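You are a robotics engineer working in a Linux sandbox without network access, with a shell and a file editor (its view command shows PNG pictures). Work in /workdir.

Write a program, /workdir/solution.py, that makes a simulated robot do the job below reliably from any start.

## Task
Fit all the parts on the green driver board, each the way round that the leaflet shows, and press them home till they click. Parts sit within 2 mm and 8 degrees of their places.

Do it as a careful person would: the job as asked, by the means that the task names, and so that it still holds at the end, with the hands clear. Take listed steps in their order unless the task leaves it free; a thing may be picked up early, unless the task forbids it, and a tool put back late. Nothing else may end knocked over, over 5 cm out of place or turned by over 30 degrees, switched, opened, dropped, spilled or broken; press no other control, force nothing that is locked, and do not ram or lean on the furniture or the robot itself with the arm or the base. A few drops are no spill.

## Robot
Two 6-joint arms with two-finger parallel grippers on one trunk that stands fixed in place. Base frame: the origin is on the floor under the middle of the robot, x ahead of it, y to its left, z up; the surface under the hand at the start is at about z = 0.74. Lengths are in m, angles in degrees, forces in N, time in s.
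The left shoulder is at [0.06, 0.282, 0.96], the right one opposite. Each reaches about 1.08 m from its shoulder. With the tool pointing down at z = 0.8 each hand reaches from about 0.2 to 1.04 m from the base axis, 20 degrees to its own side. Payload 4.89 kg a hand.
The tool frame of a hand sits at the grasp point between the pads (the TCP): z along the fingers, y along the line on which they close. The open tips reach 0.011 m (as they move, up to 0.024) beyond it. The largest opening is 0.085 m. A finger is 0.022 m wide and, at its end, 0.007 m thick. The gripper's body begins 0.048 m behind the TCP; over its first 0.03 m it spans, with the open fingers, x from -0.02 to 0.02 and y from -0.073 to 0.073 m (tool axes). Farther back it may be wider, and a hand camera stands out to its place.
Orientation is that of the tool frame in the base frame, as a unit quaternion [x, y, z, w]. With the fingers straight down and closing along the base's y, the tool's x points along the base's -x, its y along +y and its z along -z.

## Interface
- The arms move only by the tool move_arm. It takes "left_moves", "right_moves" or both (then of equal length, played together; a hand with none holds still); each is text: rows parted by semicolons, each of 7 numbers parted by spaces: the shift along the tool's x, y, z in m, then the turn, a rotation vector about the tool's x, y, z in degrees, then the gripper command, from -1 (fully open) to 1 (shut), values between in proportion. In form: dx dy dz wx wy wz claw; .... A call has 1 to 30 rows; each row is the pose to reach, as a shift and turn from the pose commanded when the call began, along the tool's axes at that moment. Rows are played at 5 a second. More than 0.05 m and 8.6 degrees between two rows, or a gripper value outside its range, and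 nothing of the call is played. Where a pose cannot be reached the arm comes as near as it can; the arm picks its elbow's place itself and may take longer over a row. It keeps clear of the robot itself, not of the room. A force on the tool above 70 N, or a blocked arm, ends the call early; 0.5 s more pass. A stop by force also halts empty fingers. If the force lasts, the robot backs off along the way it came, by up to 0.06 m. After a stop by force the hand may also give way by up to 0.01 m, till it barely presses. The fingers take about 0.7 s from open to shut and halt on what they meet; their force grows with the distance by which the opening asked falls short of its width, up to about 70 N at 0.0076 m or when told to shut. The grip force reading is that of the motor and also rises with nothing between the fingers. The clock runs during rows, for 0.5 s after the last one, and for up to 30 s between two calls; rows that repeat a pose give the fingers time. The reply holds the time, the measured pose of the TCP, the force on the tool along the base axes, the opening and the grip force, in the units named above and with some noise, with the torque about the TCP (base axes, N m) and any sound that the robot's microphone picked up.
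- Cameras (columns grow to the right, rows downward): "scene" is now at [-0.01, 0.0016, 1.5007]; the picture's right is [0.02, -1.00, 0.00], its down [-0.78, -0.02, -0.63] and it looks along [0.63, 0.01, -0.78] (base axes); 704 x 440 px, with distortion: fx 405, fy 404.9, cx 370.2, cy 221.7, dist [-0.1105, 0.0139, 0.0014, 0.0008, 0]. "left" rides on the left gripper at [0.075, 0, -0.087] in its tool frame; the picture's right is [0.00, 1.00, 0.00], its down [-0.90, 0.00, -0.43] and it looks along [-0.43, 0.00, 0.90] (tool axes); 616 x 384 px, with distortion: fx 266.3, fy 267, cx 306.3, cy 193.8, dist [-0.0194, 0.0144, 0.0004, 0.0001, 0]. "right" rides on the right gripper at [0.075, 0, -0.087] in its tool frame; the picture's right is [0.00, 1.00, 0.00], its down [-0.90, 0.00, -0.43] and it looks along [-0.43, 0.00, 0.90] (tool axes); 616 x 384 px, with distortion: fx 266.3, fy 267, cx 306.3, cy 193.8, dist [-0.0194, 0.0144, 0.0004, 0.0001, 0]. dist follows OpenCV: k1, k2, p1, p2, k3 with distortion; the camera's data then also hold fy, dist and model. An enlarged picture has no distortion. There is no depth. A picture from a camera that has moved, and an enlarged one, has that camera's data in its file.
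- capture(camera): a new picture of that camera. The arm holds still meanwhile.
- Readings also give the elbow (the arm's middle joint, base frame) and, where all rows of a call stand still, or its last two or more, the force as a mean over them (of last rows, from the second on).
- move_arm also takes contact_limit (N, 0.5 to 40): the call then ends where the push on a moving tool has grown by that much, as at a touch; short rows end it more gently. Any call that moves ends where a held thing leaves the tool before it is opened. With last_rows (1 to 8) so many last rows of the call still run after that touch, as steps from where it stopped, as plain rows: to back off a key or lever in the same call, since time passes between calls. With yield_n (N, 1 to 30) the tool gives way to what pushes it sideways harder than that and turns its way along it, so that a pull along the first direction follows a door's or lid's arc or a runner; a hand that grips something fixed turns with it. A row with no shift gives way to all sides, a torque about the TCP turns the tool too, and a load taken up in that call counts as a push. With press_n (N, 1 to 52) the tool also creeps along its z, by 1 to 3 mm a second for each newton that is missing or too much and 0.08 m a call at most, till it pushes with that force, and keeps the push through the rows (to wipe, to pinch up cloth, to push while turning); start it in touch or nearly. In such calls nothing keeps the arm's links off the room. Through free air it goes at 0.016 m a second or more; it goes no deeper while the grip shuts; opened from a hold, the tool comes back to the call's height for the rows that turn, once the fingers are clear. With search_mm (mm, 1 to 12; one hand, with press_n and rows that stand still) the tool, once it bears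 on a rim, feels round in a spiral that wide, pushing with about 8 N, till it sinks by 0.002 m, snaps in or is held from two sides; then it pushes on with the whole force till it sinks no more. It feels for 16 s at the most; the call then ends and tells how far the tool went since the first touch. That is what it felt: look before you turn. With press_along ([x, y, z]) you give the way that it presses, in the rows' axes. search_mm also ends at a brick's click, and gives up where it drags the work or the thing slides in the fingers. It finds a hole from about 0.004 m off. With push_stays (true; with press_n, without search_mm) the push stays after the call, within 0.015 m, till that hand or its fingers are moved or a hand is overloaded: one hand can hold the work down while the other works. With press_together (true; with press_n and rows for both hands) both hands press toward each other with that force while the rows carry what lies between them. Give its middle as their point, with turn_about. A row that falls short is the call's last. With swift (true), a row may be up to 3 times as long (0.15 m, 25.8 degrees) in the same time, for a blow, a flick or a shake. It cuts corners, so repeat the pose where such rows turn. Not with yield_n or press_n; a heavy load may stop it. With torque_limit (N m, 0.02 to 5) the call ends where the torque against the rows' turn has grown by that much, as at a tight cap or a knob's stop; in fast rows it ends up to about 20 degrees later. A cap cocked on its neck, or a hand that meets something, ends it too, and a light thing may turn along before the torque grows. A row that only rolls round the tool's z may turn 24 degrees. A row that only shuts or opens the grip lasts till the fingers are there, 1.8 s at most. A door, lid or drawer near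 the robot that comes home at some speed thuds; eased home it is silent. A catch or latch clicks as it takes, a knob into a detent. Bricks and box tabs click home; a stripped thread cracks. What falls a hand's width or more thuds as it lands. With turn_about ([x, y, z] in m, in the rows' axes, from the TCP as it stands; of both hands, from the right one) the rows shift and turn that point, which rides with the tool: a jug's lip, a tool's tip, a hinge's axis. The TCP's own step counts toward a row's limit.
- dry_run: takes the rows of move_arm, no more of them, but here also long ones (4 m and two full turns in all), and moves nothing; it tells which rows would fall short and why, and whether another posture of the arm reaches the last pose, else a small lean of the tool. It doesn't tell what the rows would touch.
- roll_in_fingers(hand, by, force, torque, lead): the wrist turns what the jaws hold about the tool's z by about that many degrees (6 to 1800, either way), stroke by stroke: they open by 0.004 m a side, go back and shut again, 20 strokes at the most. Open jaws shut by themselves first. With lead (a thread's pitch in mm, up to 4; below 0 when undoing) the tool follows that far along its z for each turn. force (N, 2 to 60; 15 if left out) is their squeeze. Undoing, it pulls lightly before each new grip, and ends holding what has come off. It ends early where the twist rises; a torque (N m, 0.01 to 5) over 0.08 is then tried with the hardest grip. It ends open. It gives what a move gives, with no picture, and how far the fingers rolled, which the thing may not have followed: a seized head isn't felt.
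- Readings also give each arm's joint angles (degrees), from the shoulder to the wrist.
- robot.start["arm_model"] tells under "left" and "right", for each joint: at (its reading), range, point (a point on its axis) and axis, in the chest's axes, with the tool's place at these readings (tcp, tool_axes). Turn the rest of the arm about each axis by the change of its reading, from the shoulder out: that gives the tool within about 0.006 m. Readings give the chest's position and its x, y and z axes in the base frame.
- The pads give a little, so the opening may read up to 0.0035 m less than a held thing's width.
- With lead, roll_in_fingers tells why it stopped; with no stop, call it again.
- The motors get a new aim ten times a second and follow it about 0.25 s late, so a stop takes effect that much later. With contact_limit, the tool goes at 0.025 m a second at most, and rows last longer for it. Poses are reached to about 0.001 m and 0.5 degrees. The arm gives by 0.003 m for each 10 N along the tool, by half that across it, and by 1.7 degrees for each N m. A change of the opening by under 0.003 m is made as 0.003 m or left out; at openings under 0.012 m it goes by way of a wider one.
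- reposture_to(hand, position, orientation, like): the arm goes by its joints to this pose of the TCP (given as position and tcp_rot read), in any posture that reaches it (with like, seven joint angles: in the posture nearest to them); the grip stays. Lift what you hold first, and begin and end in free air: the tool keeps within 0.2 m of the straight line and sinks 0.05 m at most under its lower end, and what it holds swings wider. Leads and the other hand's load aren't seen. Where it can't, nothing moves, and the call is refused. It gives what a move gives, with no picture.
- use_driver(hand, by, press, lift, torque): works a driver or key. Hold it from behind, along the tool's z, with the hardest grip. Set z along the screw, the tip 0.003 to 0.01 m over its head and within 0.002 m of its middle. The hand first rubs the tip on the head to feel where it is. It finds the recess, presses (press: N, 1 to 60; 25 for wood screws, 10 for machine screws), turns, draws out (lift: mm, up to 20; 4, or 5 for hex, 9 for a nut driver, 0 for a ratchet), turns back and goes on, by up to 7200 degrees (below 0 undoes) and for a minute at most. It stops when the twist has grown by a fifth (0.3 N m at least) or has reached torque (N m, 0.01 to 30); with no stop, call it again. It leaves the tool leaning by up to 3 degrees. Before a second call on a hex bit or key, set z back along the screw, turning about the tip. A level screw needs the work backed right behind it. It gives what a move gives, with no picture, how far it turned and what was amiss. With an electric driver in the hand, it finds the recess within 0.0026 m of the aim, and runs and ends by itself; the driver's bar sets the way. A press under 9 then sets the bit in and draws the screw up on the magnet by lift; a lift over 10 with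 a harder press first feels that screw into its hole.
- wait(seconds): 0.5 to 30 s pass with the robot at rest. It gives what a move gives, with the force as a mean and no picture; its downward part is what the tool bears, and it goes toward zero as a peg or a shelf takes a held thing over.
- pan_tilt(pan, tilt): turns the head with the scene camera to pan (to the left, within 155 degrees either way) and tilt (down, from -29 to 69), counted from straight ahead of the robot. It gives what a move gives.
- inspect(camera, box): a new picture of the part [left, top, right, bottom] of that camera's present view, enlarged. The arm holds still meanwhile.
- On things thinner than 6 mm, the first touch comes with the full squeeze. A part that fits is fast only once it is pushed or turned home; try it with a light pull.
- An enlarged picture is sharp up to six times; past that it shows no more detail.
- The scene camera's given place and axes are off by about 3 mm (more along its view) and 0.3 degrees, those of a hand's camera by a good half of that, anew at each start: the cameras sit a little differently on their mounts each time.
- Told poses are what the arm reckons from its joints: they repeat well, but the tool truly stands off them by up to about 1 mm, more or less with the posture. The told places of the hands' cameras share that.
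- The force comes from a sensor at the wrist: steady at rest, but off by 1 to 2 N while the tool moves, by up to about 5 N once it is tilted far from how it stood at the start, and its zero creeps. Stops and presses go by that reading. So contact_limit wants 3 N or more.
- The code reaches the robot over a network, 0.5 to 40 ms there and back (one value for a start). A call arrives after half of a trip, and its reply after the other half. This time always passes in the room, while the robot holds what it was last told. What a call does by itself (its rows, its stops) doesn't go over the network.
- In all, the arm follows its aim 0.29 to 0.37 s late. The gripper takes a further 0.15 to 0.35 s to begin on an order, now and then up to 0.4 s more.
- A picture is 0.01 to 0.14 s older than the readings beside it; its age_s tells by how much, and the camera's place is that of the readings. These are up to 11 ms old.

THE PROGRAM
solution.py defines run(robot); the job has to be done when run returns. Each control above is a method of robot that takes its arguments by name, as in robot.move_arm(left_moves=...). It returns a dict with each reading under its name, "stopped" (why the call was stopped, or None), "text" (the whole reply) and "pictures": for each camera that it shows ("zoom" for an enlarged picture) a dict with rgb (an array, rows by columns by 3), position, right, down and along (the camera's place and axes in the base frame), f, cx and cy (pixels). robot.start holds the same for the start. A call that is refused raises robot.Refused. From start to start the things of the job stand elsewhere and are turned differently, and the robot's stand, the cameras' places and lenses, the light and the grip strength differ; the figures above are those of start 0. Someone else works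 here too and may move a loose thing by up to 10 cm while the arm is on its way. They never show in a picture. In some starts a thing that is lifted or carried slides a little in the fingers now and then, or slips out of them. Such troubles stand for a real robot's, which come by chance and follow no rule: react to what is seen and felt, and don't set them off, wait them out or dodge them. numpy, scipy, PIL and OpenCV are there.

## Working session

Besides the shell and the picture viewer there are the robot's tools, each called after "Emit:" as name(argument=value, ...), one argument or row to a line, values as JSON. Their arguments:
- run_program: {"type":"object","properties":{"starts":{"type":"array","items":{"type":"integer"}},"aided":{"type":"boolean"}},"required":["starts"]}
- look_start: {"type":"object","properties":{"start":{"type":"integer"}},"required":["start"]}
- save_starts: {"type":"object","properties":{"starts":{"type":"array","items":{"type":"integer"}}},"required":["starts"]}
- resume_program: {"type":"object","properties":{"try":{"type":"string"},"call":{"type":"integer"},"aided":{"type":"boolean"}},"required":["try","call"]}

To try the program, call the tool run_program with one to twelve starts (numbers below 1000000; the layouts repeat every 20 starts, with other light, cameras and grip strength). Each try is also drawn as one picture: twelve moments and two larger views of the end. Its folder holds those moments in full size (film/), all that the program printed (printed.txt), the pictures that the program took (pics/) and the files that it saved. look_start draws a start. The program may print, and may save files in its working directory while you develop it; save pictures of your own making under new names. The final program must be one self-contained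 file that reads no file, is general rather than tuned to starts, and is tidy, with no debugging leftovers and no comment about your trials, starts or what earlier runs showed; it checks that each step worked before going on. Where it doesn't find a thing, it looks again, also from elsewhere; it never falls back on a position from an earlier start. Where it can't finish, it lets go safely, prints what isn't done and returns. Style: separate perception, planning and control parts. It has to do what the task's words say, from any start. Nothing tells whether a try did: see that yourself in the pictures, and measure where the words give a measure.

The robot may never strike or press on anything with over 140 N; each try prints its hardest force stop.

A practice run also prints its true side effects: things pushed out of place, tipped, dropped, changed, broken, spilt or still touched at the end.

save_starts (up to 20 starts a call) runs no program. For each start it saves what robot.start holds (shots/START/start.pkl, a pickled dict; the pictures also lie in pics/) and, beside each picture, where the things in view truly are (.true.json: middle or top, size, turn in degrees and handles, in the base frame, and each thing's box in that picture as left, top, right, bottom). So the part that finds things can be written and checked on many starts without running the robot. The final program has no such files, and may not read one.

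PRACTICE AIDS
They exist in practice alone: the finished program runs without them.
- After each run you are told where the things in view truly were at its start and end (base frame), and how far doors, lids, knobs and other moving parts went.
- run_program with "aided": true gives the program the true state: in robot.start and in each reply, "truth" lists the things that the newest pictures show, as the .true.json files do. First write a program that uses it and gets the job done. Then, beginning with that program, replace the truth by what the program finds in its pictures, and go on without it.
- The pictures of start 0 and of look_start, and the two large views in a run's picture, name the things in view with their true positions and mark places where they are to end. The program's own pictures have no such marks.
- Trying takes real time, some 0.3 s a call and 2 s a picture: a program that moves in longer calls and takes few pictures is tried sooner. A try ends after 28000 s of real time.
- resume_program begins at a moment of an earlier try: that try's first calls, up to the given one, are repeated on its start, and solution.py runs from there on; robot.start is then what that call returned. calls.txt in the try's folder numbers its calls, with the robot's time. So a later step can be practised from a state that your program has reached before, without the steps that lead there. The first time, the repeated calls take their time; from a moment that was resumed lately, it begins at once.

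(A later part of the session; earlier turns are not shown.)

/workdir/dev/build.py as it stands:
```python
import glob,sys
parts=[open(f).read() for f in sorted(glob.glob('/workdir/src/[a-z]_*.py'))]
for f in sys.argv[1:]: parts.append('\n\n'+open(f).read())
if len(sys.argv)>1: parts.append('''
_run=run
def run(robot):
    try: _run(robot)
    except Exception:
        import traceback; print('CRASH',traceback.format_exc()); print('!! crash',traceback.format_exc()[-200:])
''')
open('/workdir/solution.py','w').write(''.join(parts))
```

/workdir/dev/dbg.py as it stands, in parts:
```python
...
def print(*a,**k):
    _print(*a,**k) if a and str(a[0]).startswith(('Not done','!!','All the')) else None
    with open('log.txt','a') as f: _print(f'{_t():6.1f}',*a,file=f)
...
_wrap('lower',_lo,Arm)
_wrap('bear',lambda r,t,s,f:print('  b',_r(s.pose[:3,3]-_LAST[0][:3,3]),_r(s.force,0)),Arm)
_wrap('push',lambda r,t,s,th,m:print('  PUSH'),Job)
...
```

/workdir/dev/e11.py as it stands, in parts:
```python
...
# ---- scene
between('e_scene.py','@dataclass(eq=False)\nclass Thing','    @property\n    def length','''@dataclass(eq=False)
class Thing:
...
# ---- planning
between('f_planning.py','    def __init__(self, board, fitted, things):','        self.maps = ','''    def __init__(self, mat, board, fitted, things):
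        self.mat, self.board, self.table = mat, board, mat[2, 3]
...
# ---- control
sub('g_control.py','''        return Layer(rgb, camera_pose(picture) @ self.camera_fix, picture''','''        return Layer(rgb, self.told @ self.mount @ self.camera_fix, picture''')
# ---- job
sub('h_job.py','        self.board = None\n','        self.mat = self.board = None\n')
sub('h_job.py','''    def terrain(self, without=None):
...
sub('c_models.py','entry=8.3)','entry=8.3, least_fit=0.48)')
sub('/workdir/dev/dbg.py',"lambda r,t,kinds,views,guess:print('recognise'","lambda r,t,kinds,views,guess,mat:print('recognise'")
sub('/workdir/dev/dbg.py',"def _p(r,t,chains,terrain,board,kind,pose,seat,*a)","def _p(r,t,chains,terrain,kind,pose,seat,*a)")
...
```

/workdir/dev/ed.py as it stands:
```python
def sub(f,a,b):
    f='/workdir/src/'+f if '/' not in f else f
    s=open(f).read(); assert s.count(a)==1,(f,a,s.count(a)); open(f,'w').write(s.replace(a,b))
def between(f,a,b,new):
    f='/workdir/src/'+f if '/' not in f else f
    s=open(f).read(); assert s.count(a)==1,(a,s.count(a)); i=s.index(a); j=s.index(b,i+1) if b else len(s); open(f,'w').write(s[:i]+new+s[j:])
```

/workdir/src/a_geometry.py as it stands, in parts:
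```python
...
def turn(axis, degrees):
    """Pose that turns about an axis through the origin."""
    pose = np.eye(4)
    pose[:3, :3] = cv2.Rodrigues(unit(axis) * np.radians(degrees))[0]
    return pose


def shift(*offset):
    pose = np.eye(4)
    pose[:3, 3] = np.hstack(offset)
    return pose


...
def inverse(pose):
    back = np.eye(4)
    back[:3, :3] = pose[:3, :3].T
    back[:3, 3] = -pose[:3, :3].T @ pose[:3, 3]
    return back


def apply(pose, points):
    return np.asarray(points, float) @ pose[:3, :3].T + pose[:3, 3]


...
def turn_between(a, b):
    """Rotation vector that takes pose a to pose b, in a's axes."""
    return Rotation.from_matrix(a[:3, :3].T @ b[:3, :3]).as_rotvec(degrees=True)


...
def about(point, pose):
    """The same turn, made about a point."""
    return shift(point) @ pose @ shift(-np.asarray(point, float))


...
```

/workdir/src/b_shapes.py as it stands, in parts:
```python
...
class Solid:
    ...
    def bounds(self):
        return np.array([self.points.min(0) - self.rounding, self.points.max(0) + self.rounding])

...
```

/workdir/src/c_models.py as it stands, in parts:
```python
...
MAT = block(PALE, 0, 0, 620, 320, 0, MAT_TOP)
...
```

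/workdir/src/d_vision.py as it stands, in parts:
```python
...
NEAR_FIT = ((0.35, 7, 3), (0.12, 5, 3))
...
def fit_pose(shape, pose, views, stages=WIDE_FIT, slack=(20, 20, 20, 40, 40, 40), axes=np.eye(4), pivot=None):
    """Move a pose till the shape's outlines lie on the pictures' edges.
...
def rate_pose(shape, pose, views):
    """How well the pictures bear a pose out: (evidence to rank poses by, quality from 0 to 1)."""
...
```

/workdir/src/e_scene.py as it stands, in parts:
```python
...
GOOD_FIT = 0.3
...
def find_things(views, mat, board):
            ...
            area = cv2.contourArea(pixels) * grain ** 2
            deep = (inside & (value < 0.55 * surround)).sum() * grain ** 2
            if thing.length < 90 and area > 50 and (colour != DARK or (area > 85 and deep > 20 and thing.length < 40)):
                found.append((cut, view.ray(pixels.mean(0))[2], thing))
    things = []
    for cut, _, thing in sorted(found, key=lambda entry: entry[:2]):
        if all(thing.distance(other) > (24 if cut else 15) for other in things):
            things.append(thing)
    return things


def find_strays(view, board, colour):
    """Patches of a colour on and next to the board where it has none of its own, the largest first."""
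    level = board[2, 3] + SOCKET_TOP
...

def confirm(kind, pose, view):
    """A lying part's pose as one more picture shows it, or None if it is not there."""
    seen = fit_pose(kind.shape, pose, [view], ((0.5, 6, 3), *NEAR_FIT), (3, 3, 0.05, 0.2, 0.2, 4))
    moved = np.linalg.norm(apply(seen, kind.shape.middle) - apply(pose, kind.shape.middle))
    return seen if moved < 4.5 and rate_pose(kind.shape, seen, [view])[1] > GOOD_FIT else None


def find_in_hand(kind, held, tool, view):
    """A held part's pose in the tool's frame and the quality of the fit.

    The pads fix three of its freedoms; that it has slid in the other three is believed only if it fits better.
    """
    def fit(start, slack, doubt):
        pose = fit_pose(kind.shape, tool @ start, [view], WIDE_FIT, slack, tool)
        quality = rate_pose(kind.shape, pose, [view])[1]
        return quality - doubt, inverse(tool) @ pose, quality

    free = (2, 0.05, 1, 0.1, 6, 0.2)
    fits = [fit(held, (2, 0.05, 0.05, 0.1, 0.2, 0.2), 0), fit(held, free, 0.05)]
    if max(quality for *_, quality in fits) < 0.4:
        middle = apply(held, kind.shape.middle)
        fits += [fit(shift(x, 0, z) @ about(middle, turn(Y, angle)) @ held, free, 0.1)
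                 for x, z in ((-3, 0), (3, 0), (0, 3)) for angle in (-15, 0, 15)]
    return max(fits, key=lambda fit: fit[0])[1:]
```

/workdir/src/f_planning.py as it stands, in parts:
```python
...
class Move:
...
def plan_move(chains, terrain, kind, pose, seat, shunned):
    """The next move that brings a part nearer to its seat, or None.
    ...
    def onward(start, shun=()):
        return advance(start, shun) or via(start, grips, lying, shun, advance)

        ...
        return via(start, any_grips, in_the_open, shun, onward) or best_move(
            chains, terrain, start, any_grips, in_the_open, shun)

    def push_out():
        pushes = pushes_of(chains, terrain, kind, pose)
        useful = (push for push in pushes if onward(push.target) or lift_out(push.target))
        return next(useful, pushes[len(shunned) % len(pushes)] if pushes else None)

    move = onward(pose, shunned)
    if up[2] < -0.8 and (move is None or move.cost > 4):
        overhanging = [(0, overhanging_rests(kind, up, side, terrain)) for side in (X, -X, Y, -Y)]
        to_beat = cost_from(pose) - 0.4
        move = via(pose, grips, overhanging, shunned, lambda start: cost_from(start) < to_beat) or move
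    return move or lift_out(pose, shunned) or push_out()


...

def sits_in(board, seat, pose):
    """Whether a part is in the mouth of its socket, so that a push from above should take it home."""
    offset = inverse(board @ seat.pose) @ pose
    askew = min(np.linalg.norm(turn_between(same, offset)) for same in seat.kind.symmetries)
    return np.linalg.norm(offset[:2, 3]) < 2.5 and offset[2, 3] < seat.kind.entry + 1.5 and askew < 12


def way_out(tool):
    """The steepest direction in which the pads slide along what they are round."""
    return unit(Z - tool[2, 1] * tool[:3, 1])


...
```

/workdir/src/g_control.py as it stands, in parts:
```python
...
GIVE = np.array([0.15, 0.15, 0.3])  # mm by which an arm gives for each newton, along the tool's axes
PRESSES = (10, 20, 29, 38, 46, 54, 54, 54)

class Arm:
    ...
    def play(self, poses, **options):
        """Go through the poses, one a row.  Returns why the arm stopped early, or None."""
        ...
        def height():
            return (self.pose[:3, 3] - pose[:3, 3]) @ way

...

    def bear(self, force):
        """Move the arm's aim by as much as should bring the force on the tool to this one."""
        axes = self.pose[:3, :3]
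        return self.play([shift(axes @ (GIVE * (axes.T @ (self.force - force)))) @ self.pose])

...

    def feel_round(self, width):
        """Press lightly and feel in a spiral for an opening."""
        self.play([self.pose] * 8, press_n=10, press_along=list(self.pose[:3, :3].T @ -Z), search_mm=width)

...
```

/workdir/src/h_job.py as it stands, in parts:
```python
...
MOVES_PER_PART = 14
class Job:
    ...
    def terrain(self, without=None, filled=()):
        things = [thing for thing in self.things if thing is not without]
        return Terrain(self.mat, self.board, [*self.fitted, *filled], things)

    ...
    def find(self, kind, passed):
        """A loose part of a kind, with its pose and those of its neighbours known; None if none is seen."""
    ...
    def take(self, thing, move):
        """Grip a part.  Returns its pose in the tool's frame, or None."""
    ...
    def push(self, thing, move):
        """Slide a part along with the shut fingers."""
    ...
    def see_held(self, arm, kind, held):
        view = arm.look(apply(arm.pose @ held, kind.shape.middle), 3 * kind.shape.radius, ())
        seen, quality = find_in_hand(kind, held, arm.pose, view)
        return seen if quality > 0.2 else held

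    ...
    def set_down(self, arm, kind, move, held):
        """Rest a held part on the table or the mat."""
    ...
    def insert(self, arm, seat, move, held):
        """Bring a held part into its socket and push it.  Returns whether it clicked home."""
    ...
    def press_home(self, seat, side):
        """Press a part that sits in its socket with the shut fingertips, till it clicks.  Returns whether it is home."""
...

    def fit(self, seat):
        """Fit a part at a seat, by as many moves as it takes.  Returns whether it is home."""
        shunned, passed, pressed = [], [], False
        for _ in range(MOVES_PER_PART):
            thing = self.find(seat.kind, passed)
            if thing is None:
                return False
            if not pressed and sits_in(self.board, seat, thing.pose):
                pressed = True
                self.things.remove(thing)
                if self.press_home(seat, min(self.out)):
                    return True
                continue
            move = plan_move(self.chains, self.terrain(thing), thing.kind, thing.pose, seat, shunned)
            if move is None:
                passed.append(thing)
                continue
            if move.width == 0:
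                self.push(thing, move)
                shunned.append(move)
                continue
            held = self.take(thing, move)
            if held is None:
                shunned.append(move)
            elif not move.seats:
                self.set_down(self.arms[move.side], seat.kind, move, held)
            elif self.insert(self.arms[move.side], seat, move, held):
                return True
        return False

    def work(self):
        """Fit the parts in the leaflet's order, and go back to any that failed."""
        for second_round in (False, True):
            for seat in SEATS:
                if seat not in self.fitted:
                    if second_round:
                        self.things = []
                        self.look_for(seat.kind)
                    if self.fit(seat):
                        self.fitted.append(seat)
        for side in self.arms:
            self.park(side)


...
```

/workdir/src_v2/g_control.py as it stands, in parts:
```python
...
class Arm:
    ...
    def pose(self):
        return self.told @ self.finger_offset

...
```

```bash
cd /workdir; rm -rf src_v3; cp -r src src_v3; cd dev; cat > e1.py <<'EOF'
from ed import *
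between('e_scene.py','def confirm(','def find_in_hand(','''def confirm(kind, pose, view):
    """A lying part's pose as one more picture shows it, or None if it is not there or not that way round."""
    def fit(start):
        seen = fit_pose(kind.shape, start, [view], ((0.5, 6, 3), *NEAR_FIT), (3, 3, 0.05, 0.2, 0.2, 4))
        return seen, *rate_pose(kind.shape, seen, [view])

    seen, evidence, quality = fit(pose)
    if kind.ways_round == 1 and pose[2, 2] > 0.9 and fit(pose @ about(kind.shape.middle, turn(Z, 180)))[1] > evidence:
        return None
    moved = np.linalg.norm(apply(seen, kind.shape.middle) - apply(pose, kind.shape.middle))
    return seen if moved < 4.5 and quality > GOOD_FIT else None


''')
sub('h_job.py','3 * kind.shape.radius, ())','4 * kind.shape.radius, ())')
sub('f_planning.py','''    move = onward(pose, shunned)
    if up[2] < -0.8 and (move is None or move.cost > 4):
''','''    move = onward(pose, shunned)
    at_edge = abs(apply(inverse(terrain.mat) @ pose, kind.shape.middle)[1] - MAT.bounds[0, 1]) < 18
    if up[2] < -0.8 and (move is None or (move.cost > 4 and not at_edge)):
''')
between('f_planning.py','def sits_in(','def way_out(','''def askew(kind, pose, other):
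    """The angle between two poses of a part, short of the turns that leave it the same."""
    return min(np.linalg.norm(turn_between(pose @ same, other)) for same in kind.symmetries)


def sits_in(board, seat, pose):
    """Whether a part is in the mouth of its socket, so that a push from above should take it home."""
    home = board @ seat.pose
    x, y, z = (inverse(home) @ pose)[:3, 3]
    return np.hypot(x, y) < 2.5 and z < seat.kind.entry + 1.5 and askew(seat.kind, home, pose) < 12


def made_in_vain(history, kind, pose):
    """Of some (pose, move) pairs, the moves that began with a part lying just as it does now."""
    return [replace(move, grip=inverse(pose) @ before @ move.grip) for before, move in history
            if np.linalg.norm(apply(before - pose, kind.shape.middle)) < 12 and askew(kind, before, pose) < 25]


''')
between('h_job.py','    def fit(self, seat):','    def work(self):','''    def fit(self, seat):
        """Fit a part at a seat, by as many moves as it takes.  Returns whether it is home."""
        kind, history, passed, pressed = seat.kind, [], [], False
        for _ in range(MOVES_PER_PART):
            thing = self.find(kind, passed)
            if thing is None:
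                return False
            if not pressed and sits_in(self.board, seat, thing.pose):
                pressed = True
                self.things.remove(thing)
                if self.press_home(seat, min(self.out)):
                    return True
                continue
            shunned = made_in_vain(history, kind, thing.pose)
            move = plan_move(self.chains, self.terrain(thing), kind, thing.pose, seat, shunned)
            if move is None:
                passed.append(thing)
                continue
            history.append((thing.pose, move))
            if move.width == 0:
                self.push(thing, move)
            elif (held := self.take(thing, move)) is None:
                continue
            elif not move.seats:
                self.set_down(self.arms[move.side], kind, move, held)
            elif self.insert(self.arms[move.side], seat, move, held):
                return True
        return False

''')
sub('h_job.py','''                    return thing
            if passed:
''','''                    return thing
                if offset is None and thing not in self.things:  # It is gone from where it was seen: look afresh.
                    break
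            if passed:
''')
sub('h_job.py','''                if self.press_home(seat, min(self.out)):
                    return True
                continue
''','''                if self.press_home(seat, min(self.out)):
                    return True
                continue
''')
between('g_control.py','    def bear(self','    def feel_round(','''    def bear(self, force, wiggle=0):
        """Move the arm's aim by as much as should bring the force on the tool to this one, and wiggle it sideways."""
        axes = self.pose[:3, :3]
        aim = shift(axes @ (GIVE * (axes.T @ (self.force - force)))) @ self.pose
        return self.play([aim] + ([shift(wiggle * way) @ aim for way in (-X, X, Y, -Y, 0 * X)] if wiggle else []))

    def press(self, lowest):
        """Push straight down, harder and harder, till there is a click or the tool is at a height.  Then ease off."""
        rest = self.force
        for force, wiggle in PRESSES:
            if self.clicked or self.pose[2, 3] < lowest or self.bear(rest + force * Z, wiggle):
                break
        for _ in range(3):
            if np.linalg.norm(self.force - rest) > 4:
                self.bear(rest + Z)

''')
sub('g_control.py','PRESSES = (10, 20, 29, 38, 46, 54, 54, 54)','''# Steps of a push, in N, each with a wiggle in mm that frees pins which have wedged in a socket's mouth.
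PRESSES = ((10, 0), (20, 0), (29, 0), (38, 0), (44, 1.5), (50, 0), (54, 1.5), (54, 2))''')
sub('/workdir/dev/dbg.py',"lambda r,t,s,f:print('  b'","lambda r,t,s,f,*a:print('  b'")
EOF
python e1.py; sed -n '/^def apply/,/^def /p' ../src/a_geometry.py; python -V; ls *.py | tr '\n' ' '; cat t36.py | head -40
```

```text
def apply(pose, points):
    return np.asarray(points, float) @ pose[:3, :3].T + pose[:3, 3]


def unit(vector):
Python 3.13.15
base0.py build.py crop.py data.py dbg.py e1.py e10.py e11.py e12.py e2.py e3.py e4.py e5.py ed.py fitp.py ih.py ins.py lg.py lib.py mont.py ortho.py params.py sh.py t1.py t10.py t11.py t12.py t13.py t14.py t15.py t16.py t17.py t18.py t19.py t2.py t20.py t21.py t22.py t23.py t24.py t25.py t26.py t27.py t28.py t29.py t3.py t30.py t31.py t32.py t33.py t34.py t35.py t36.py t4.py t40.py t5.py t6.py t7.py t8.py t9.py util.py x0.py x1.py x2.py x4.py from t34 import *
rng=np.random.default_rng(int(sys.argv[1]))
if sys.argv[1]=='0':
    board=shift(660,100,740)@turn(Z,-90)
    for p in ((-325,20,0),(-305,48,8)):
        for h in (60,90): sim(board,FUSE,rests(FUSE,unit(FUSE.sides[0]),apply(board,[p]),[h])[0],SEATS[7],str((p,h)))
import io,contextlib
n=0;t0=time.time()
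while time.time()-t0<400:
    board=shift(rng.uniform(610,760),rng.uniform(-45,105),740)@turn(Z,-90)
    seat=SEATS[rng.choice([0,1,3,4,5,6,7,8,10,11,12,13])]; k=seat.kind
    ups=[Z]*3*bool(k.spare_lean)+[unit(k.back)]+list(side_ups(k))[:2]; up=ups[rng.integers(len(ups))]
    p=np.array([rng.uniform(-315,315),rng.uniform(-240,140),0]); p[2]=floor_at(board,apply(board,p))-740
    pose=rests(k,up,apply(board,[p]),[rng.uniform(0,360)])[0]
    T=Terrain(board,board,[],[]); c=apply(pose,k.shape.corners)
    if T.height(c,SNUG).max()>740+p[2]+.1 or T.height(c,TIGHT).min()<740+p[2]-.1: continue
    b=io.StringIO()
    with contextlib.redirect_stdout(b): sim(board,k,pose,seat,'b%d,%d p%d,%d up%s'%(*board[:2,3],*p[:2],up.round(1)))
    n+=1; s=b.getvalue()
    if 'FAIL' in s or s.count('|')>2 or 'w0' in s: print(s[:260].strip(),flush=True)
print(n)
```

```bash
cd /workdir/dev; python build.py dbg.py; cd ..; python -c "import solution"
```

```text
(no output)
```

Emit:
run_program(
  starts=[42,43,45,47,50,53,55,57,58,59],
)

```text
start 42: the program ran to its end; ended at 922 s after 537 calls; force stops 0; side effects: none; picture: runs/018_start42/film.png
truly, at the start (base frame, m): controller module middle [0.593, 0.151, 0.755], turned -85.0 degrees; red driver module middle [0.653, -0.154, 0.755], turned -21.0 degrees; red driver module middle [0.845, -0.089, 0.755], turned 6.0 degrees; red driver module middle [0.742, -0.2, 0.755], turned 47.0 degrees; display module middle [0.578, 0.343, 0.754], turned -109.0 degrees; blue relay middle [0.729, 0.231, 0.756], turned 24.0 degrees; blue relay middle [0.829, 0.324, 0.756], turned -147.0 degrees; yellow blade fuse middle [0.846, 0.278, 0.75], turned -12.0 degrees; green terminal plug middle [0.727, -0.146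, 0.754], turned 66.0 degrees; green terminal plug middle [0.825, -0.034, 0.754], turned -149.0 degrees; green terminal plug middle [0.839, -0.221, 0.754], turned -124.0 degrees; orange terminal plug middle [0.828, 0.048, 0.753], turned -68.0 degrees; black knob middle [0.59, -0.022, 0.755], turned -115.0 degrees; black knob middle [0.507, 0.016, 0.747], turned -164.0 degrees; folded teal t-shirt middle [0.715, -0.387, 0.771], turned -89.0 degrees; folded teal t-shirt middle [0.718, -0.383, 0.75], turned -91.0 degrees
truly, at the end (base frame, m): controller module middle [0.668, 0.123, 0.778], turned -90.0 degrees; red driver module middle [0.718, 0.007, 0.781], turned -90.0 degrees; red driver module middle [0.718, -0.033, 0.781], turned -90.0 degrees; red driver module middle [0.718, 0.047, 0.781], turned -90.0 degrees; display module middle [0.668, 0.053, 0.777], turned -90.0 degrees; blue relay middle [0.758, 0.095, 0.782], turned 90.0 degrees; blue relay middle [0.718, 0.095, 0.782], turned -90.0 degrees; yellow blade fuse middle [0.718, 0.141, 0.779], turned 90.0 degrees; green terminal plug middle [0.762, 0.047, 0.78], turned -90.0 degrees; green terminal plug middle [0.762, 0.007, 0.779], turned -90.0 degrees; green terminal plug middle [0.762, -0.033, 0.779], turned -90.0 degrees; orange terminal plug middle [0.762, 0.141, 0.779], turned -90.0 degrees; black knob middle [0.668, -0.035, 0.784], turned -116.0 degrees; black knob middle [0.668, 0.003, 0.784], turned -167.0 degrees
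All the parts are home.

start 43: the program ran to its end; ended at 948 s after 559 calls; force stops 1, the hardest at 70 N; side effects: none; picture: runs/018_start43/film.png
truly, at the start (base frame, m): controller module middle [0.521, 0.087, 0.755], turned 15.0 degrees; red driver module middle [0.79, 0.05, 0.755], turned -166.0 degrees; red driver module middle [0.776, 0.111, 0.755], turned 60.0 degrees; red driver module middle [0.769, -0.171, 0.755], turned 121.0 degrees; display module middle [0.45, 0.213, 0.746], turned 169.0 degrees; blue relay middle [0.744, 0.263, 0.756], turned 97.0 degrees; blue relay middle [0.791, 0.326, 0.756], turned 53.0 degrees; yellow blade fuse middle [0.718, 0.338, 0.75], turned 76.0 degrees; green terminal plug middle [0.697, 0.271, 0.754], turned 45.0 degrees; green terminal plug middle [0.689, -0.063, 0.754], turned -18.0 degrees; green terminal plug middle [0.604, -0.16, 0.754], turned -122.0 degrees; orange terminal plug middle [0.777, 0.145, 0.753], turned -145.0 degrees; black knob middle [0.522, -0.063, 0.755], turned -172.0 degrees; black knob middle [0.393, 0.023, 0.747], turned -2.0 degrees; folded teal t-shirt middle [0.665, -0.337, 0.771], turned -89.0 degrees; green driver board middle [0.66, 0.105, 0.767], turned -90.0 degrees
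truly, at the end (base frame, m): controller module middle [0.618, 0.173, 0.777], turned -90.0 degrees; red driver module middle [0.668, 0.017, 0.781], turned -90.0 degrees; red driver module middle [0.668, 0.057, 0.781], turned -90.0 degrees; red driver module middle [0.668, 0.097, 0.781], turned -90.0 degrees; display module middle [0.618, 0.103, 0.777], turned -90.0 degrees; blue relay middle [0.708, 0.145, 0.782], turned 90.0 degrees; blue relay middle [0.668, 0.145, 0.782], turned 90.0 degrees; yellow blade fuse middle [0.668, 0.191, 0.779], turned 90.0 degrees; green terminal plug middle [0.712, 0.097, 0.78], turned -90.0 degrees; green terminal plug middle [0.712, 0.017, 0.78], turned -90.0 degrees; green terminal plug middle [0.712, 0.057, 0.78], turned -90.0 degrees; orange terminal plug middle [0.712, 0.191, 0.78], turned -90.0 degrees; black knob middle [0.618, 0.053, 0.784], turned -168.0 degrees; black knob middle [0.618, 0.015, 0.784], turned -5.0 degrees; teal t-shirt middle [0.655, 0.579, 0.779], its own corners (two of the hem, then the upper outer ends) [[0.65, 0.498, 0.746], [0.632, 0.574, 0.745], [0.753, 0.595, 0.745], [0.582, 0.518, 0.747]], the middle of its top edge [0.708, 0.671, 0.746], 17% lying open; folded teal t-shirt middle [0.665, -0.337, 0.771], turned -89.0 degrees
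All the parts are home.

start 45: the program ran to its end; ended at 1030 s after 578 calls; force stops 3, the hardest at 70 N; side effects: none; picture: runs/018_start45/film.png
truly, at the start (base frame, m): controller module middle [0.529, -0.047, 0.755], turned 153.0 degrees; red driver module middle [0.788, -0.09, 0.755], turned -24.0 degrees; red driver module middle [0.598, -0.175, 0.755], turned 15.0 degrees; red driver module middle [0.687, -0.247, 0.755], turned -73.0 degrees; display module middle [0.556, 0.289, 0.754], turned -46.0 degrees; blue relay middle [0.746, 0.176, 0.756], turned -55.0 degrees; blue relay middle [0.709, 0.292, 0.756], turned -146.0 degrees; yellow blade fuse middle [0.709, 0.253, 0.75], turned -120.0 degrees; green terminal plug middle [0.759, -0.165, 0.754], turned 59.0 degrees; green terminal plug middle [0.713, -0.175, 0.754], turned 66.0 degrees; green terminal plug middle [0.598, -0.268, 0.754], turned -15.0 degrees; orange terminal plug middle [0.77, 0.094, 0.753], turned -16.0 degrees; black knob middle [0.56, -0.14, 0.755], turned -32.0 degrees; black knob middle [0.458, -0.177, 0.747], turned -80.0 degrees; folded teal t-shirt middle [0.666, -0.437, 0.771], turned -89.0 degrees; folded teal t-shirt middle [0.668, -0.433, 0.75], turned -91.0 degrees
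truly, at the end (base frame, m): controller module middle [0.619, 0.073, 0.778], turned -90.0 degrees; red driver module middle [0.669, -0.083, 0.781], turned -90.0 degrees; red driver module middle [0.668, -0.003, 0.781], turned -90.0 degrees; red driver module middle [0.669, -0.043, 0.781], turned -90.0 degrees; display module middle [0.619, 0.003, 0.776], turned -90.0 degrees; blue relay middle [0.709, 0.045, 0.782], turned -90.0 degrees; blue relay middle [0.669, 0.045, 0.782], turned -90.0 degrees; yellow blade fuse middle [0.669, 0.091, 0.779], turned 90.0 degrees; green terminal plug middle [0.713, -0.083, 0.779], turned -90.0 degrees; green terminal plug middle [0.713, -0.043, 0.78], turned -90.0 degrees; green terminal plug middle [0.713, -0.003, 0.779], turned -90.0 degrees; orange terminal plug middle [0.712, 0.091, 0.779], turned -90.0 degrees; black knob middle [0.619, -0.085, 0.784], turned -41.0 degrees; black knob middle [0.619, -0.047, 0.784], turned -79.0 degrees; teal t-shirt middle [0.655, 0.479, 0.779], its own corners (two of the hem, then the upper outer ends) [[0.65, 0.399, 0.746], [0.632, 0.474, 0.745], [0.753, 0.496, 0.745], [0.582, 0.418, 0.747]], the middle of its top edge [0.708, 0.571, 0.746], 17% lying open; folded teal t-shirt middle [0.666, -0.437, 0.771], turned -89.0 degrees
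All the parts are home.

start 47: the program ran to its end; ended at 1028 s after 573 calls; force stops 1, the hardest at 70 N; side effects: none; picture: runs/018_start47/film.png
truly, at the start (base frame, m): controller module middle [0.531, 0.085, 0.755], turned -101.0 degrees; red driver module middle [0.635, -0.084, 0.755], turned 75.0 degrees; red driver module middle [0.761, -0.039, 0.755], turned 93.0 degrees; red driver module middle [0.762, -0.171, 0.755], turned 146.0 degrees; display module middle [0.491, 0.377, 0.751], turned -177.0 degrees; blue relay middle [0.796, 0.249, 0.756], turned -26.0 degrees; blue relay middle [0.776, 0.373, 0.756], turned -5.0 degrees; yellow blade fuse middle [0.742, 0.339, 0.75], turned -113.0 degrees; green terminal plug middle [0.79, 0.072, 0.754], turned 69.0 degrees; green terminal plug middle [0.792, 0.015, 0.754], turned -93.0 degrees; green terminal plug middle [0.799, -0.154, 0.754], turned -117.0 degrees; orange terminal plug middle [0.777, 0.176, 0.753], turned 138.0 degrees; black knob middle [0.528, -0.035, 0.755], turned 123.0 degrees; black knob middle [0.451, -0.162, 0.748], turned -105.0 degrees; folded teal t-shirt middle [0.665, -0.337, 0.771], turned -89.0 degrees; folded teal t-shirt middle [0.668, -0.333, 0.75], turned -91.0 degrees
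truly, at the end (base frame, m): controller module middle [0.618, 0.173, 0.778], turned -90.0 degrees; red driver module middle [0.668, 0.057, 0.781], turned -90.0 degrees; red driver module middle [0.668, 0.097, 0.781], turned -90.0 degrees; red driver module middle [0.668, 0.017, 0.781], turned -90.0 degrees; display module middle [0.618, 0.103, 0.777], turned -90.0 degrees; blue relay middle [0.708, 0.145, 0.782], turned -90.0 degrees; blue relay middle [0.668, 0.145, 0.782], turned -90.0 degrees; yellow blade fuse middle [0.668, 0.191, 0.779], turned 90.0 degrees; green terminal plug middle [0.712, 0.017, 0.78], turned -90.0 degrees; green terminal plug middle [0.712, 0.057, 0.78], turned -90.0 degrees; green terminal plug middle [0.712, 0.097, 0.779], turned -91.0 degrees; orange terminal plug middle [0.712, 0.191, 0.78], turned -90.0 degrees; black knob middle [0.618, 0.015, 0.784], turned 119.0 degrees; black knob middle [0.618, 0.053, 0.784], turned -54.0 degrees; teal t-shirt middle [0.655, 0.579, 0.779], its own corners (two of the hem, then the upper outer ends) [[0.65, 0.498, 0.746], [0.632, 0.574, 0.745], [0.753, 0.595, 0.745], [0.582, 0.518, 0.747]], the middle of its top edge [0.708, 0.671, 0.746], 17% lying open; folded teal t-shirt middle [0.665, -0.337, 0.771], turned -89.0 degrees
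All the parts are home.

start 50: the program ran to its end; ended at 1085 s after 626 calls; force stops 0; side effects: none; picture: runs/018_start50/film.png
truly, at the start (base frame, m): controller module middle [0.622, 0.099, 0.755], turned 123.0 degrees; red driver module middle [0.754, -0.248, 0.755], turned -79.0 degrees; red driver module middle [0.793, -0.197, 0.755], turned -176.0 degrees; red driver module middle [0.712, -0.282, 0.755], turned -178.0 degrees; display module middle [0.585, 0.239, 0.749], turned 37.0 degrees; blue relay middle [0.896, -0.086, 0.756], turned -91.0 degrees; blue relay middle [0.712, 0.212, 0.756], turned 0.0 degrees; yellow blade fuse middle [0.776, 0.257, 0.75], turned -99.0 degrees; green terminal plug middle [0.893, -0.252, 0.754], turned 41.0 degrees; green terminal plug middle [0.898, 0.026, 0.754], turned -76.0 degrees; green terminal plug middle [0.797, -0.317, 0.754], turned 45.0 degrees; orange terminal plug middle [0.708, 0.135, 0.753], turned -174.0 degrees; black knob middle [0.645, -0.104, 0.755], turned 1.0 degrees; black knob middle [0.541, -0.024, 0.747], turned -123.0 degrees; folded teal t-shirt middle [0.766, -0.487, 0.771], turned -89.0 degrees; folded teal t-shirt middle [0.769, -0.483, 0.75], turned -91.0 degrees
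truly, at the end (base frame, m): controller module middle [0.718, 0.024, 0.777], turned -90.0 degrees; red driver module middle [0.768, -0.053, 0.781], turned -90.0 degrees; red driver module middle [0.768, -0.133, 0.781], turned -90.0 degrees; red driver module middle [0.768, -0.093, 0.781], turned -90.0 degrees; display module middle [0.718, -0.047, 0.777], turned -90.0 degrees; blue relay middle [0.768, -0.005, 0.782], turned -90.0 degrees; blue relay middle [0.808, -0.005, 0.782], turned -90.0 degrees; yellow blade fuse middle [0.777, 0.257, 0.75], turned -99.0 degrees; green terminal plug middle [0.812, -0.093, 0.78], turned -90.0 degrees; green terminal plug middle [0.898, 0.026, 0.754], turned -76.0 degrees; green terminal plug middle [0.812, -0.053, 0.779], turned -90.0 degrees; orange terminal plug middle [0.812, 0.041, 0.779], turned -90.0 degrees; black knob middle [0.718, -0.135, 0.784], turned -5.0 degrees; black knob middle [0.718, -0.097, 0.784], turned -114.0 degrees
Not done: fuse (FUSE), green plug (ELBOW).

start 53: the program ran to its end; ended at 881 s after 502 calls; force stops 0; side effects: none; picture: runs/018_start53/film.png
truly, at the start (base frame, m): controller module middle [0.495, 0.006, 0.753], turned -2.0 degrees; red driver module middle [0.774, -0.111, 0.755], turned 106.0 degrees; red driver module middle [0.594, -0.203, 0.755], turned -92.0 degrees; red driver module middle [0.8, -0.248, 0.755], turned 137.0 degrees; blue relay middle [0.773, 0.139, 0.756], turned 56.0 degrees; blue relay middle [0.742, 0.295, 0.756], turned -123.0 degrees; yellow blade fuse middle [0.721, 0.245, 0.75], turned -79.0 degrees; green terminal plug middle [0.741, -0.172, 0.754], turned 16.0 degrees; green terminal plug middle [0.799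, -0.21, 0.754], turned -28.0 degrees; green terminal plug middle [0.761, -0.265, 0.754], turned -136.0 degrees; orange terminal plug middle [0.594, 0.184, 0.753], turned -49.0 degrees; black knob middle [0.546, -0.182, 0.755], turned -57.0 degrees; black knob middle [0.545, -0.276, 0.755], turned -63.0 degrees; folded teal t-shirt middle [0.665, -0.437, 0.771], turned -89.0 degrees; folded teal t-shirt middle [0.668, -0.433, 0.75], turned -91.0 degrees; teal t-shirt middle [0.655, 0.479, 0.779], its own corners (two of the hem, then the upper outer ends) [[0.65, 0.398, 0.746], [0.632, 0.474, 0.745], [0.753, 0.495, 0.745], [0.582, 0.418, 0.747]], the middle of its top edge [0.708, 0.571, 0.746], 17% lying open
truly, at the end (base frame, m): controller module middle [0.618, 0.073, 0.778], turned -90.0 degrees; red driver module middle [0.669, -0.043, 0.781], turned -90.0 degrees; red driver module middle [0.669, -0.003, 0.781], turned -90.0 degrees; red driver module middle [0.668, -0.083, 0.781], turned -90.0 degrees; display module middle [0.618, 0.003, 0.776], turned -90.0 degrees; blue relay middle [0.709, 0.045, 0.782], turned 90.0 degrees; blue relay middle [0.669, 0.045, 0.782], turned -90.0 degrees; yellow blade fuse middle [0.668, 0.091, 0.779], turned 90.0 degrees; green terminal plug middle [0.712, -0.083, 0.78], turned -90.0 degrees; green terminal plug middle [0.712, -0.043, 0.779], turned -90.0 degrees; green terminal plug middle [0.712, -0.003, 0.779], turned -90.0 degrees; orange terminal plug middle [0.712, 0.091, 0.779], turned -90.0 degrees; black knob middle [0.618, -0.085, 0.784], turned -60.0 degrees; black knob middle [0.618, -0.047, 0.784], turned -60.0 degrees; teal t-shirt middle [0.655, 0.479, 0.779], its own corners (two of the hem, then the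 upper outer ends) [[0.65, 0.398, 0.746], [0.632, 0.474, 0.745], [0.753, 0.495, 0.745], [0.582, 0.418, 0.747]], the middle of its top edge [0.708, 0.571, 0.746], 17% lying open; folded teal t-shirt middle [0.665, -0.437, 0.771], turned -89.0 degrees
All the parts are home.

start 55: the program ran to its end; ended at 937 s after 533 calls; force stops 0; side effects: none; picture: runs/018_start55/film.png
truly, at the start (base frame, m): controller module middle [0.534, 0.115, 0.755], turned 34.0 degrees; red driver module middle [0.791, -0.089, 0.755], turned 102.0 degrees; red driver module middle [0.691, -0.154, 0.755], turned -1.0 degrees; red driver module middle [0.623, -0.275, 0.755], turned 57.0 degrees; display module middle [0.575, 0.319, 0.75], turned -144.0 degrees; blue relay middle [0.659, 0.217, 0.756], turned 18.0 degrees; blue relay middle [0.718, 0.244, 0.756], turned -151.0 degrees; yellow blade fuse middle [0.651, 0.323, 0.747], turned 83.0 degrees; green terminal plug middle [0.657, -0.153, 0.754], turned -164.0 degrees; green terminal plug middle [0.6, -0.162, 0.754], turned 152.0 degrees; green terminal plug middle [0.614, -0.23, 0.754], turned 16.0 degrees; orange terminal plug middle [0.783, 0.124, 0.753], turned 80.0 degrees; black knob middle [0.559, -0.198, 0.755], turned 29.0 degrees; black knob middle [0.509, -0.238, 0.755], turned 180.0 degrees; folded teal t-shirt middle [0.666, -0.437, 0.771], turned -89.0 degrees; teal t-shirt middle [0.655, 0.479, 0.779], its own corners (two of the hem, then the upper outer ends) [[0.65, 0.399, 0.746], [0.632, 0.474, 0.745], [0.753, 0.496, 0.745], [0.582, 0.418, 0.747]], the middle of its top edge [0.708, 0.571, 0.746], 17% lying open
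truly, at the end (base frame, m): controller module middle [0.618, 0.073, 0.778], turned -90.0 degrees; red driver module middle [0.668, -0.083, 0.781], turned -90.0 degrees; red driver module middle [0.668, -0.003, 0.781], turned -90.0 degrees; red driver module middle [0.668, -0.043, 0.781], turned -90.0 degrees; display module middle [0.618, 0.003, 0.777], turned -90.0 degrees; blue relay middle [0.708, 0.045, 0.782], turned 90.0 degrees; blue relay middle [0.668, 0.045, 0.782], turned -90.0 degrees; yellow blade fuse middle [0.668, 0.091, 0.779], turned 90.0 degrees; green terminal plug middle [0.712, -0.003, 0.779], turned -90.0 degrees; green terminal plug middle [0.712, -0.083, 0.78], turned -90.0 degrees; green terminal plug middle [0.712, -0.043, 0.78], turned -90.0 degrees; orange terminal plug middle [0.712, 0.091, 0.779], turned -90.0 degrees; black knob middle [0.618, -0.085, 0.784], turned 30.0 degrees; black knob middle [0.618, -0.047, 0.784], turned -142.0 degrees; teal t-shirt middle [0.655, 0.479, 0.779], its own corners (two of the hem, then the upper outer ends) [[0.65, 0.399, 0.746], [0.632, 0.474, 0.745], [0.753, 0.496, 0.745], [0.582, 0.418, 0.747]], the middle of its top edge [0.708, 0.571, 0.746], 17% lying open; folded teal t-shirt middle [0.666, -0.437, 0.771], turned -89.0 degrees
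All the parts are home.

start 57: the program did not end by itself; ended at 349 s after 197 calls; force stops 0; side effects: none; picture: runs/018_start57/film.png
truly, at the start (base frame, m): controller module middle [0.501, 0.156, 0.755], turned 30.0 degrees; red driver module middle [0.54, -0.219, 0.755], turned 114.0 degrees; red driver module middle [0.749, -0.038, 0.755], turned 46.0 degrees; red driver module middle [0.618, -0.332, 0.755], turned -94.0 degrees; display module middle [0.39, 0.169, 0.746], turned -5.0 degrees; blue relay middle [0.722, 0.166, 0.756], turned 50.0 degrees; blue relay middle [0.589, 0.275, 0.751], turned 90.0 degrees; yellow blade fuse middle [0.686, 0.231, 0.75], turned -151.0 degrees; green terminal plug middle [0.695, -0.228, 0.754], turned -155.0 degrees; green terminal plug middle [0.582, -0.245, 0.754], turned 6.0 degrees; green terminal plug middle [0.703, -0.326, 0.754], turned 150.0 degrees; orange terminal plug middle [0.741, 0.107, 0.753], turned -125.0 degrees; black knob middle [0.488, -0.23, 0.755], turned 107.0 degrees; folded teal t-shirt middle [0.616, -0.487, 0.771], turned -89.0 degrees; folded teal t-shirt middle [0.619, -0.483, 0.75], turned -91.0 degrees; green driver board middle [0.61, -0.045, 0.767], turned -90.0 degrees
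truly, at the end (base frame, m): controller module middle [0.568, 0.023, 0.778], turned -90.0 degrees; red driver module middle [0.618, -0.093, 0.781], turned -90.0 degrees; red driver module middle [0.393, 0.023, 0.751], turned -120.0 degrees; red driver module middle [0.618, -0.053, 0.781], turned -90.0 degrees; display module middle [0.39, 0.169, 0.746], turned -5.0 degrees; blue relay middle [0.722, 0.166, 0.756], turned 50.0 degrees; blue relay middle [0.589, 0.275, 0.751], turned 90.0 degrees; yellow blade fuse middle [0.686, 0.231, 0.75], turned -151.0 degrees; green terminal plug middle [0.695, -0.228, 0.754], turned -155.0 degrees; green terminal plug middle [0.582, -0.245, 0.754], turned 6.0 degrees; green terminal plug middle [0.704, -0.326, 0.754], turned 150.0 degrees; orange terminal plug middle [0.742, 0.107, 0.753], turned -125.0 degrees; black knob middle [0.488, -0.23, 0.755], turned 107.0 degrees; black knob middle [0.476, -0.314, 0.755], turned -10.0 degrees; green driver board middle [0.61, -0.045, 0.767], turned -90.0 degrees; grey work board middle [0.61, -0.045, 0.747], turned -90.0 degrees

start 58: the program ran to its end; ended at 1434 s after 844 calls; force stops 1, the hardest at 70 N; side effects: none; picture: runs/018_start58/film.png
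truly, at the start (base frame, m): controller module middle [0.486, 0.203, 0.755], turned -81.0 degrees; red driver module middle [0.638, -0.173, 0.755], turned 23.0 degrees; red driver module middle [0.739, -0.174, 0.755], turned 54.0 degrees; red driver module middle [0.548, -0.273, 0.755], turned 126.0 degrees; display module middle [0.413, 0.209, 0.746], turned -82.0 degrees; blue relay middle [0.634, 0.206, 0.756], turned 50.0 degrees; blue relay middle [0.72, 0.286, 0.756], turned -11.0 degrees; yellow blade fuse middle [0.733, 0.252, 0.75], turned -107.0 degrees; green terminal plug middle [0.698, -0.168, 0.754], turned -49.0 degrees; green terminal plug middle [0.734, -0.211, 0.754], turned 30.0 degrees; green terminal plug middle [0.635, -0.219, 0.754], turned 36.0 degrees; orange terminal plug middle [0.738, 0.057, 0.753], turned 71.0 degrees; black knob middle [0.506, -0.04, 0.755], turned -87.0 degrees; black knob middle [0.432, -0.094, 0.747], turned -26.0 degrees; folded teal t-shirt middle [0.615, -0.437, 0.771], turned -89.0 degrees; folded teal t-shirt middle [0.618, -0.433, 0.75], turned -91.0 degrees
truly, at the end (base frame, m): controller module middle [0.569, 0.073, 0.778], turned -90.0 degrees; red driver module middle [0.618, -0.003, 0.781], turned -90.0 degrees; red driver module middle [0.618, -0.083, 0.781], turned -90.0 degrees; red driver module middle [0.618, -0.043, 0.781], turned -90.0 degrees; display module middle [0.569, 0.003, 0.776], turned -90.0 degrees; blue relay middle [0.659, 0.045, 0.782], turned -90.0 degrees; blue relay middle [0.619, 0.045, 0.782], turned 90.0 degrees; yellow blade fuse middle [0.619, 0.091, 0.779], turned 90.0 degrees; green terminal plug middle [0.662, -0.003, 0.78], turned -90.0 degrees; green terminal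 plug middle [0.662, -0.043, 0.779], turned -90.0 degrees; green terminal plug middle [0.663, -0.083, 0.78], turned -90.0 degrees; orange terminal plug middle [0.662, 0.091, 0.78], turned -90.0 degrees; black knob middle [0.568, -0.085, 0.784], turned -94.0 degrees; black knob middle [0.568, -0.047, 0.784], turned -24.0 degrees; teal t-shirt middle [0.605, 0.479, 0.779], its own corners (two of the hem, then the upper outer ends) [[0.6, 0.398, 0.746], [0.582, 0.474, 0.745], [0.703, 0.495, 0.745], [0.532, 0.418, 0.747]], the middle of its top edge [0.658, 0.571, 0.746], 17% lying open; folded teal t-shirt middle [0.615, -0.437, 0.771], turned -89.0 degrees
All the parts are home.

start 59: the program ran to its end; ended at 928 s after 520 calls; force stops 1, the hardest at 70 N; side effects: none; picture: runs/018_start59/film.png
truly, at the start (base frame, m): controller module middle [0.446, 0.192, 0.754], turned 12.0 degrees; red driver module middle [0.724, 0.04, 0.755], turned 82.0 degrees; red driver module middle [0.595, -0.157, 0.759], turned 0.0 degrees; red driver module middle [0.666, -0.183, 0.755], turned 95.0 degrees; display module middle [0.405, 0.11, 0.746], turned -168.0 degrees; blue relay middle [0.744, 0.272, 0.756], turned 25.0 degrees; blue relay middle [0.715, 0.31, 0.756], turned 68.0 degrees; yellow blade fuse middle [0.595, 0.305, 0.75], turned -45.0 degrees; green terminal plug middle [0.724, 0.21, 0.754], turned 25.0 degrees; green terminal plug middle [0.633, -0.121, 0.754], turned 146.0 degrees; green terminal plug middle [0.711, -0.232, 0.754], turned 92.0 degrees; orange terminal plug middle [0.639, -0.089, 0.753], turned 180.0 degrees; black knob middle [0.526, -0.088, 0.755], turned -175.0 degrees; black knob middle [0.409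, -0.143, 0.747], turned 10.0 degrees; teal t-shirt middle [0.605, 0.529, 0.779], its own corners (two of the hem, then the upper outer ends) [[0.6, 0.448, 0.746], [0.582, 0.524, 0.745], [0.703, 0.545, 0.745], [0.532, 0.468, 0.747]], the middle of its top edge [0.658, 0.621, 0.746], 17% lying open; white basket middle [0.615, 0.52, 0.78], turned 0.0 degrees
truly, at the end (base frame, m): controller module middle [0.568, 0.123, 0.778], turned -90.0 degrees; red driver module middle [0.618, -0.033, 0.781], turned -90.0 degrees; red driver module middle [0.618, 0.047, 0.781], turned -90.0 degrees; red driver module middle [0.618, 0.007, 0.781], turned -90.0 degrees; display module middle [0.568, 0.053, 0.777], turned -90.0 degrees; blue relay middle [0.658, 0.095, 0.782], turned -90.0 degrees; blue relay middle [0.618, 0.095, 0.782], turned -90.0 degrees; yellow blade fuse middle [0.618, 0.141, 0.779], turned 90.0 degrees; green terminal plug middle [0.662, 0.007, 0.779], turned -90.0 degrees; green terminal plug middle [0.662, 0.047, 0.779], turned -90.0 degrees; green terminal plug middle [0.662, -0.033, 0.779], turned -90.0 degrees; orange terminal plug middle [0.662, 0.141, 0.78], turned -90.0 degrees; black knob middle [0.568, -0.035, 0.784], turned -157.0 degrees; black knob middle [0.568, 0.003, 0.784], turned 11.0 degrees; teal t-shirt middle [0.605, 0.529, 0.779], its own corners (two of the hem, then the upper outer ends) [[0.6, 0.448, 0.746], [0.582, 0.524, 0.745], [0.703, 0.545, 0.745], [0.532, 0.468, 0.747]], the middle of its top edge [0.658, 0.621, 0.746], 17% lying open; folded teal t-shirt middle [0.615, -0.387, 0.771], turned -89.0 degrees
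All the parts are home.
```

```bash
cd /workdir; ls runs/018_start57 | tail -8; cat runs/018_start57/printed.txt | tail; tail -3 runs/018_start57/calls.txt | cut -c1-300; python dev/lg.py 18_57 300 400 | cut -c1-600; free -m; dmesg 2>/dev/null | tail -5; python dev/ins.py 18
```

```text
d035_rec_driver.jpg
d035_rec_driver.pkl
film
film.png
log.txt
pics
printed.txt
solution.py
195 346.0 s inspect
196 349.4 s move_arm
197 349.4 s inspect

304 things 11 G202,-27 B-212,-221 G184,83 D186,-128 B-322,-20 Y-277,72 D267,-137 B-207,109 R-3,-288 G281,93 O-153,130 d030
309 strays [] d031
315 rec driver q 0.72 at [-4.4,-285.7,7.7] off [1.9,-0.6,-1.3] up [0.96,0,-0.28] d032 1.9
315 PLAN driver ELBOW (right,table,w,20.6,,56,38,cam,0.8,up,[0.21,0,0.98],to,[394,23,741],c3.49) 0.3 |cf ([-0.1,-0.52,0],[0,0,0.1]),0.76) d033 |lower [-0.15,0.19,1.6] [0.3,-1.1,1.2] touch |op 0 20.7 |ih ([-0.17,-0.01,0],[0,0,0]) 0.54 d034 |lower [0.26,0.2,3.98] [0.6,0,-0.2] touch |op 26.7 26.9
349 rec driver q 0.61 at [-69.2,-216.2,11.5] off [-0.5,-0.5,0.6] up [0,0,1] d035 2.2
               total        used        free      shared  buff/cache   available
Mem:            3984         360        2914          13         937        3624
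Swap:              0           0           0
018_start42 cont@98:(sv) S!24 | driv@199: t t S!32 | driv@267: t S!30 | driv@373: t t S!30 | disp@413: S!32 | rela@474: t S!44 | rela@561: t t S!50 | fuse@614: S~1.3!32(phT) | gree@689: t S!21 | gree@740: t S!13 | gree@793: t S!22 | oran@851: t S!19 | knob@880: S!13 | knob@917: S!22 
018_start43 cont@116:(sv) S~-0.4!26(phT) | driv@187: t S!18 | driv@292: t t S!33 | driv@360: t S!23 | disp@404: S!20 | rela@465: t S!34 | rela@521: t S!38 | fuse@572: S~1.4!24(phT) | gree@625: t S!12 | gree@681: t S!29(70N)~0.3 | gree@731: t S!16 | oran@806: t t S!13 | knob@901:(sv) S!14 | knob@942: S!16 
018_start45 cont@101:(sv) S!17 | driv@182: t S!32 | driv@247: t S!21 | driv@383: t t S(moved)(sv) S!31 | disp@420: S!43(70N)~0.2 | rela@497: t S~3.0!24(phT) | rela@594: t t S!40 | fuse@661: t S!38 | gree@723: t S!30 | gree@821: L t S!32(70N)~0.1 | gree@907: t t S!20(70N)~-0.8 | oran@961: t S!19 | knob@999: S!18 | knob@1026: S!16 
018_start47 cont@98:(sv) S!22 | driv@175: t S!31 | driv@250: t S!33 | driv@329: t S!21 | disp@388: t S!31 | rela@448: t S!47 | rela@539: t t S!38 | fuse@599: t S!20 | gree@653: t S!10 | gree@772: t S(slip)(sv) t S!8 | gree@857: t t S!21(70N)~0.1 | oran@935: t t S!10 | knob@992: t S!13 | knob@1024: S!7 
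018_start50 cont@98:(sv) S!22 | driv@167: t S!18 | driv@252: t(moved)(sv) t S!9 | driv@314: t S!30 | disp@354: S!18 | rela@412: t S!43 | rela@504: t t S!43 | fuse@518: None FAIL | gree@635:(sv) L t S!12 | gree@717: t t S!10 | gree@820:(sv)(sv)(sv)(sv) FAIL | oran@884: t S!19 | knob@915: S!17 | knob@943: S!24 | fuse@975:(sv) None FAIL | gree@1072:(sv)(sv)(sv)(sv)(sv) FAIL 
018_start53 cont@104:(sv) S!18 | driv@169: t S!22 | driv@224: t S!24 | driv@302: t S!31 | disp@363: S~1.1!15(phT) | rela@431: t S!27 | rela@535: t t S!33 | fuse@604: S~-0.9!31(phT) | gree@648: t S!14 | gree@693: t S!8 | gree@749: t S!11 | oran@806: t S!20 | knob@849: S!24 | knob@877: S!6 
018_start55 cont@127:(sv) S(moved)(sv) S!26 | driv@238: t t S!10 | driv@313: t S!22 | driv@378: t S!30 | disp@438: t S!16 | rela@501: t S!44 | rela@560: t S!32 | fuse@646: L t S!15 | gree@697: t S!11 | gree@744: t S!15 | gree@794: t S!11 | oran@866: t S!12 | knob@900: S!16 | knob@933: S!16 
018_start57 cont@97:(sv) S!23 | driv@179: t S!38 | driv@247: t S!33  t t(moved)(sv) t
018_start58 cont@100:(sv) S!19 | driv@176: t S!34 | driv@244: t S!22 | driv@361: t t S!38 | disp@394: S!38(70N)~0.2 | rela@455: t S!51 | rela@580: L t t S!29 | fuse@946: t S~-0.4(sv)(phF) t t t t t t t t t t t t FAIL | gree@1042: t t S!12 | gree@1121: t t S!25 | gree@1177: t S!12 | oran@1232: t S!12 | knob@1266: S!16 | knob@1298: S!25 | fuse@1429:(sv) S~2.6~-5.2(sv)(phF) S~1.4!20(phT) 
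018_start59 cont@104:(sv) S!19 | driv@138: S!32 | driv@228: t t S!31 | driv@369:(sv) t t S!31 | disp@412: S!47(70N)~0.6 | rela@489: t S!43 | rela@545: t S!32 | fuse@588: S!20 | gree@657: t S!11 | gree@716: t S!9 | gree@808: t t S!33 | oran@858: t S!8 | knob@891: S!16 | knob@923: S!15 
```

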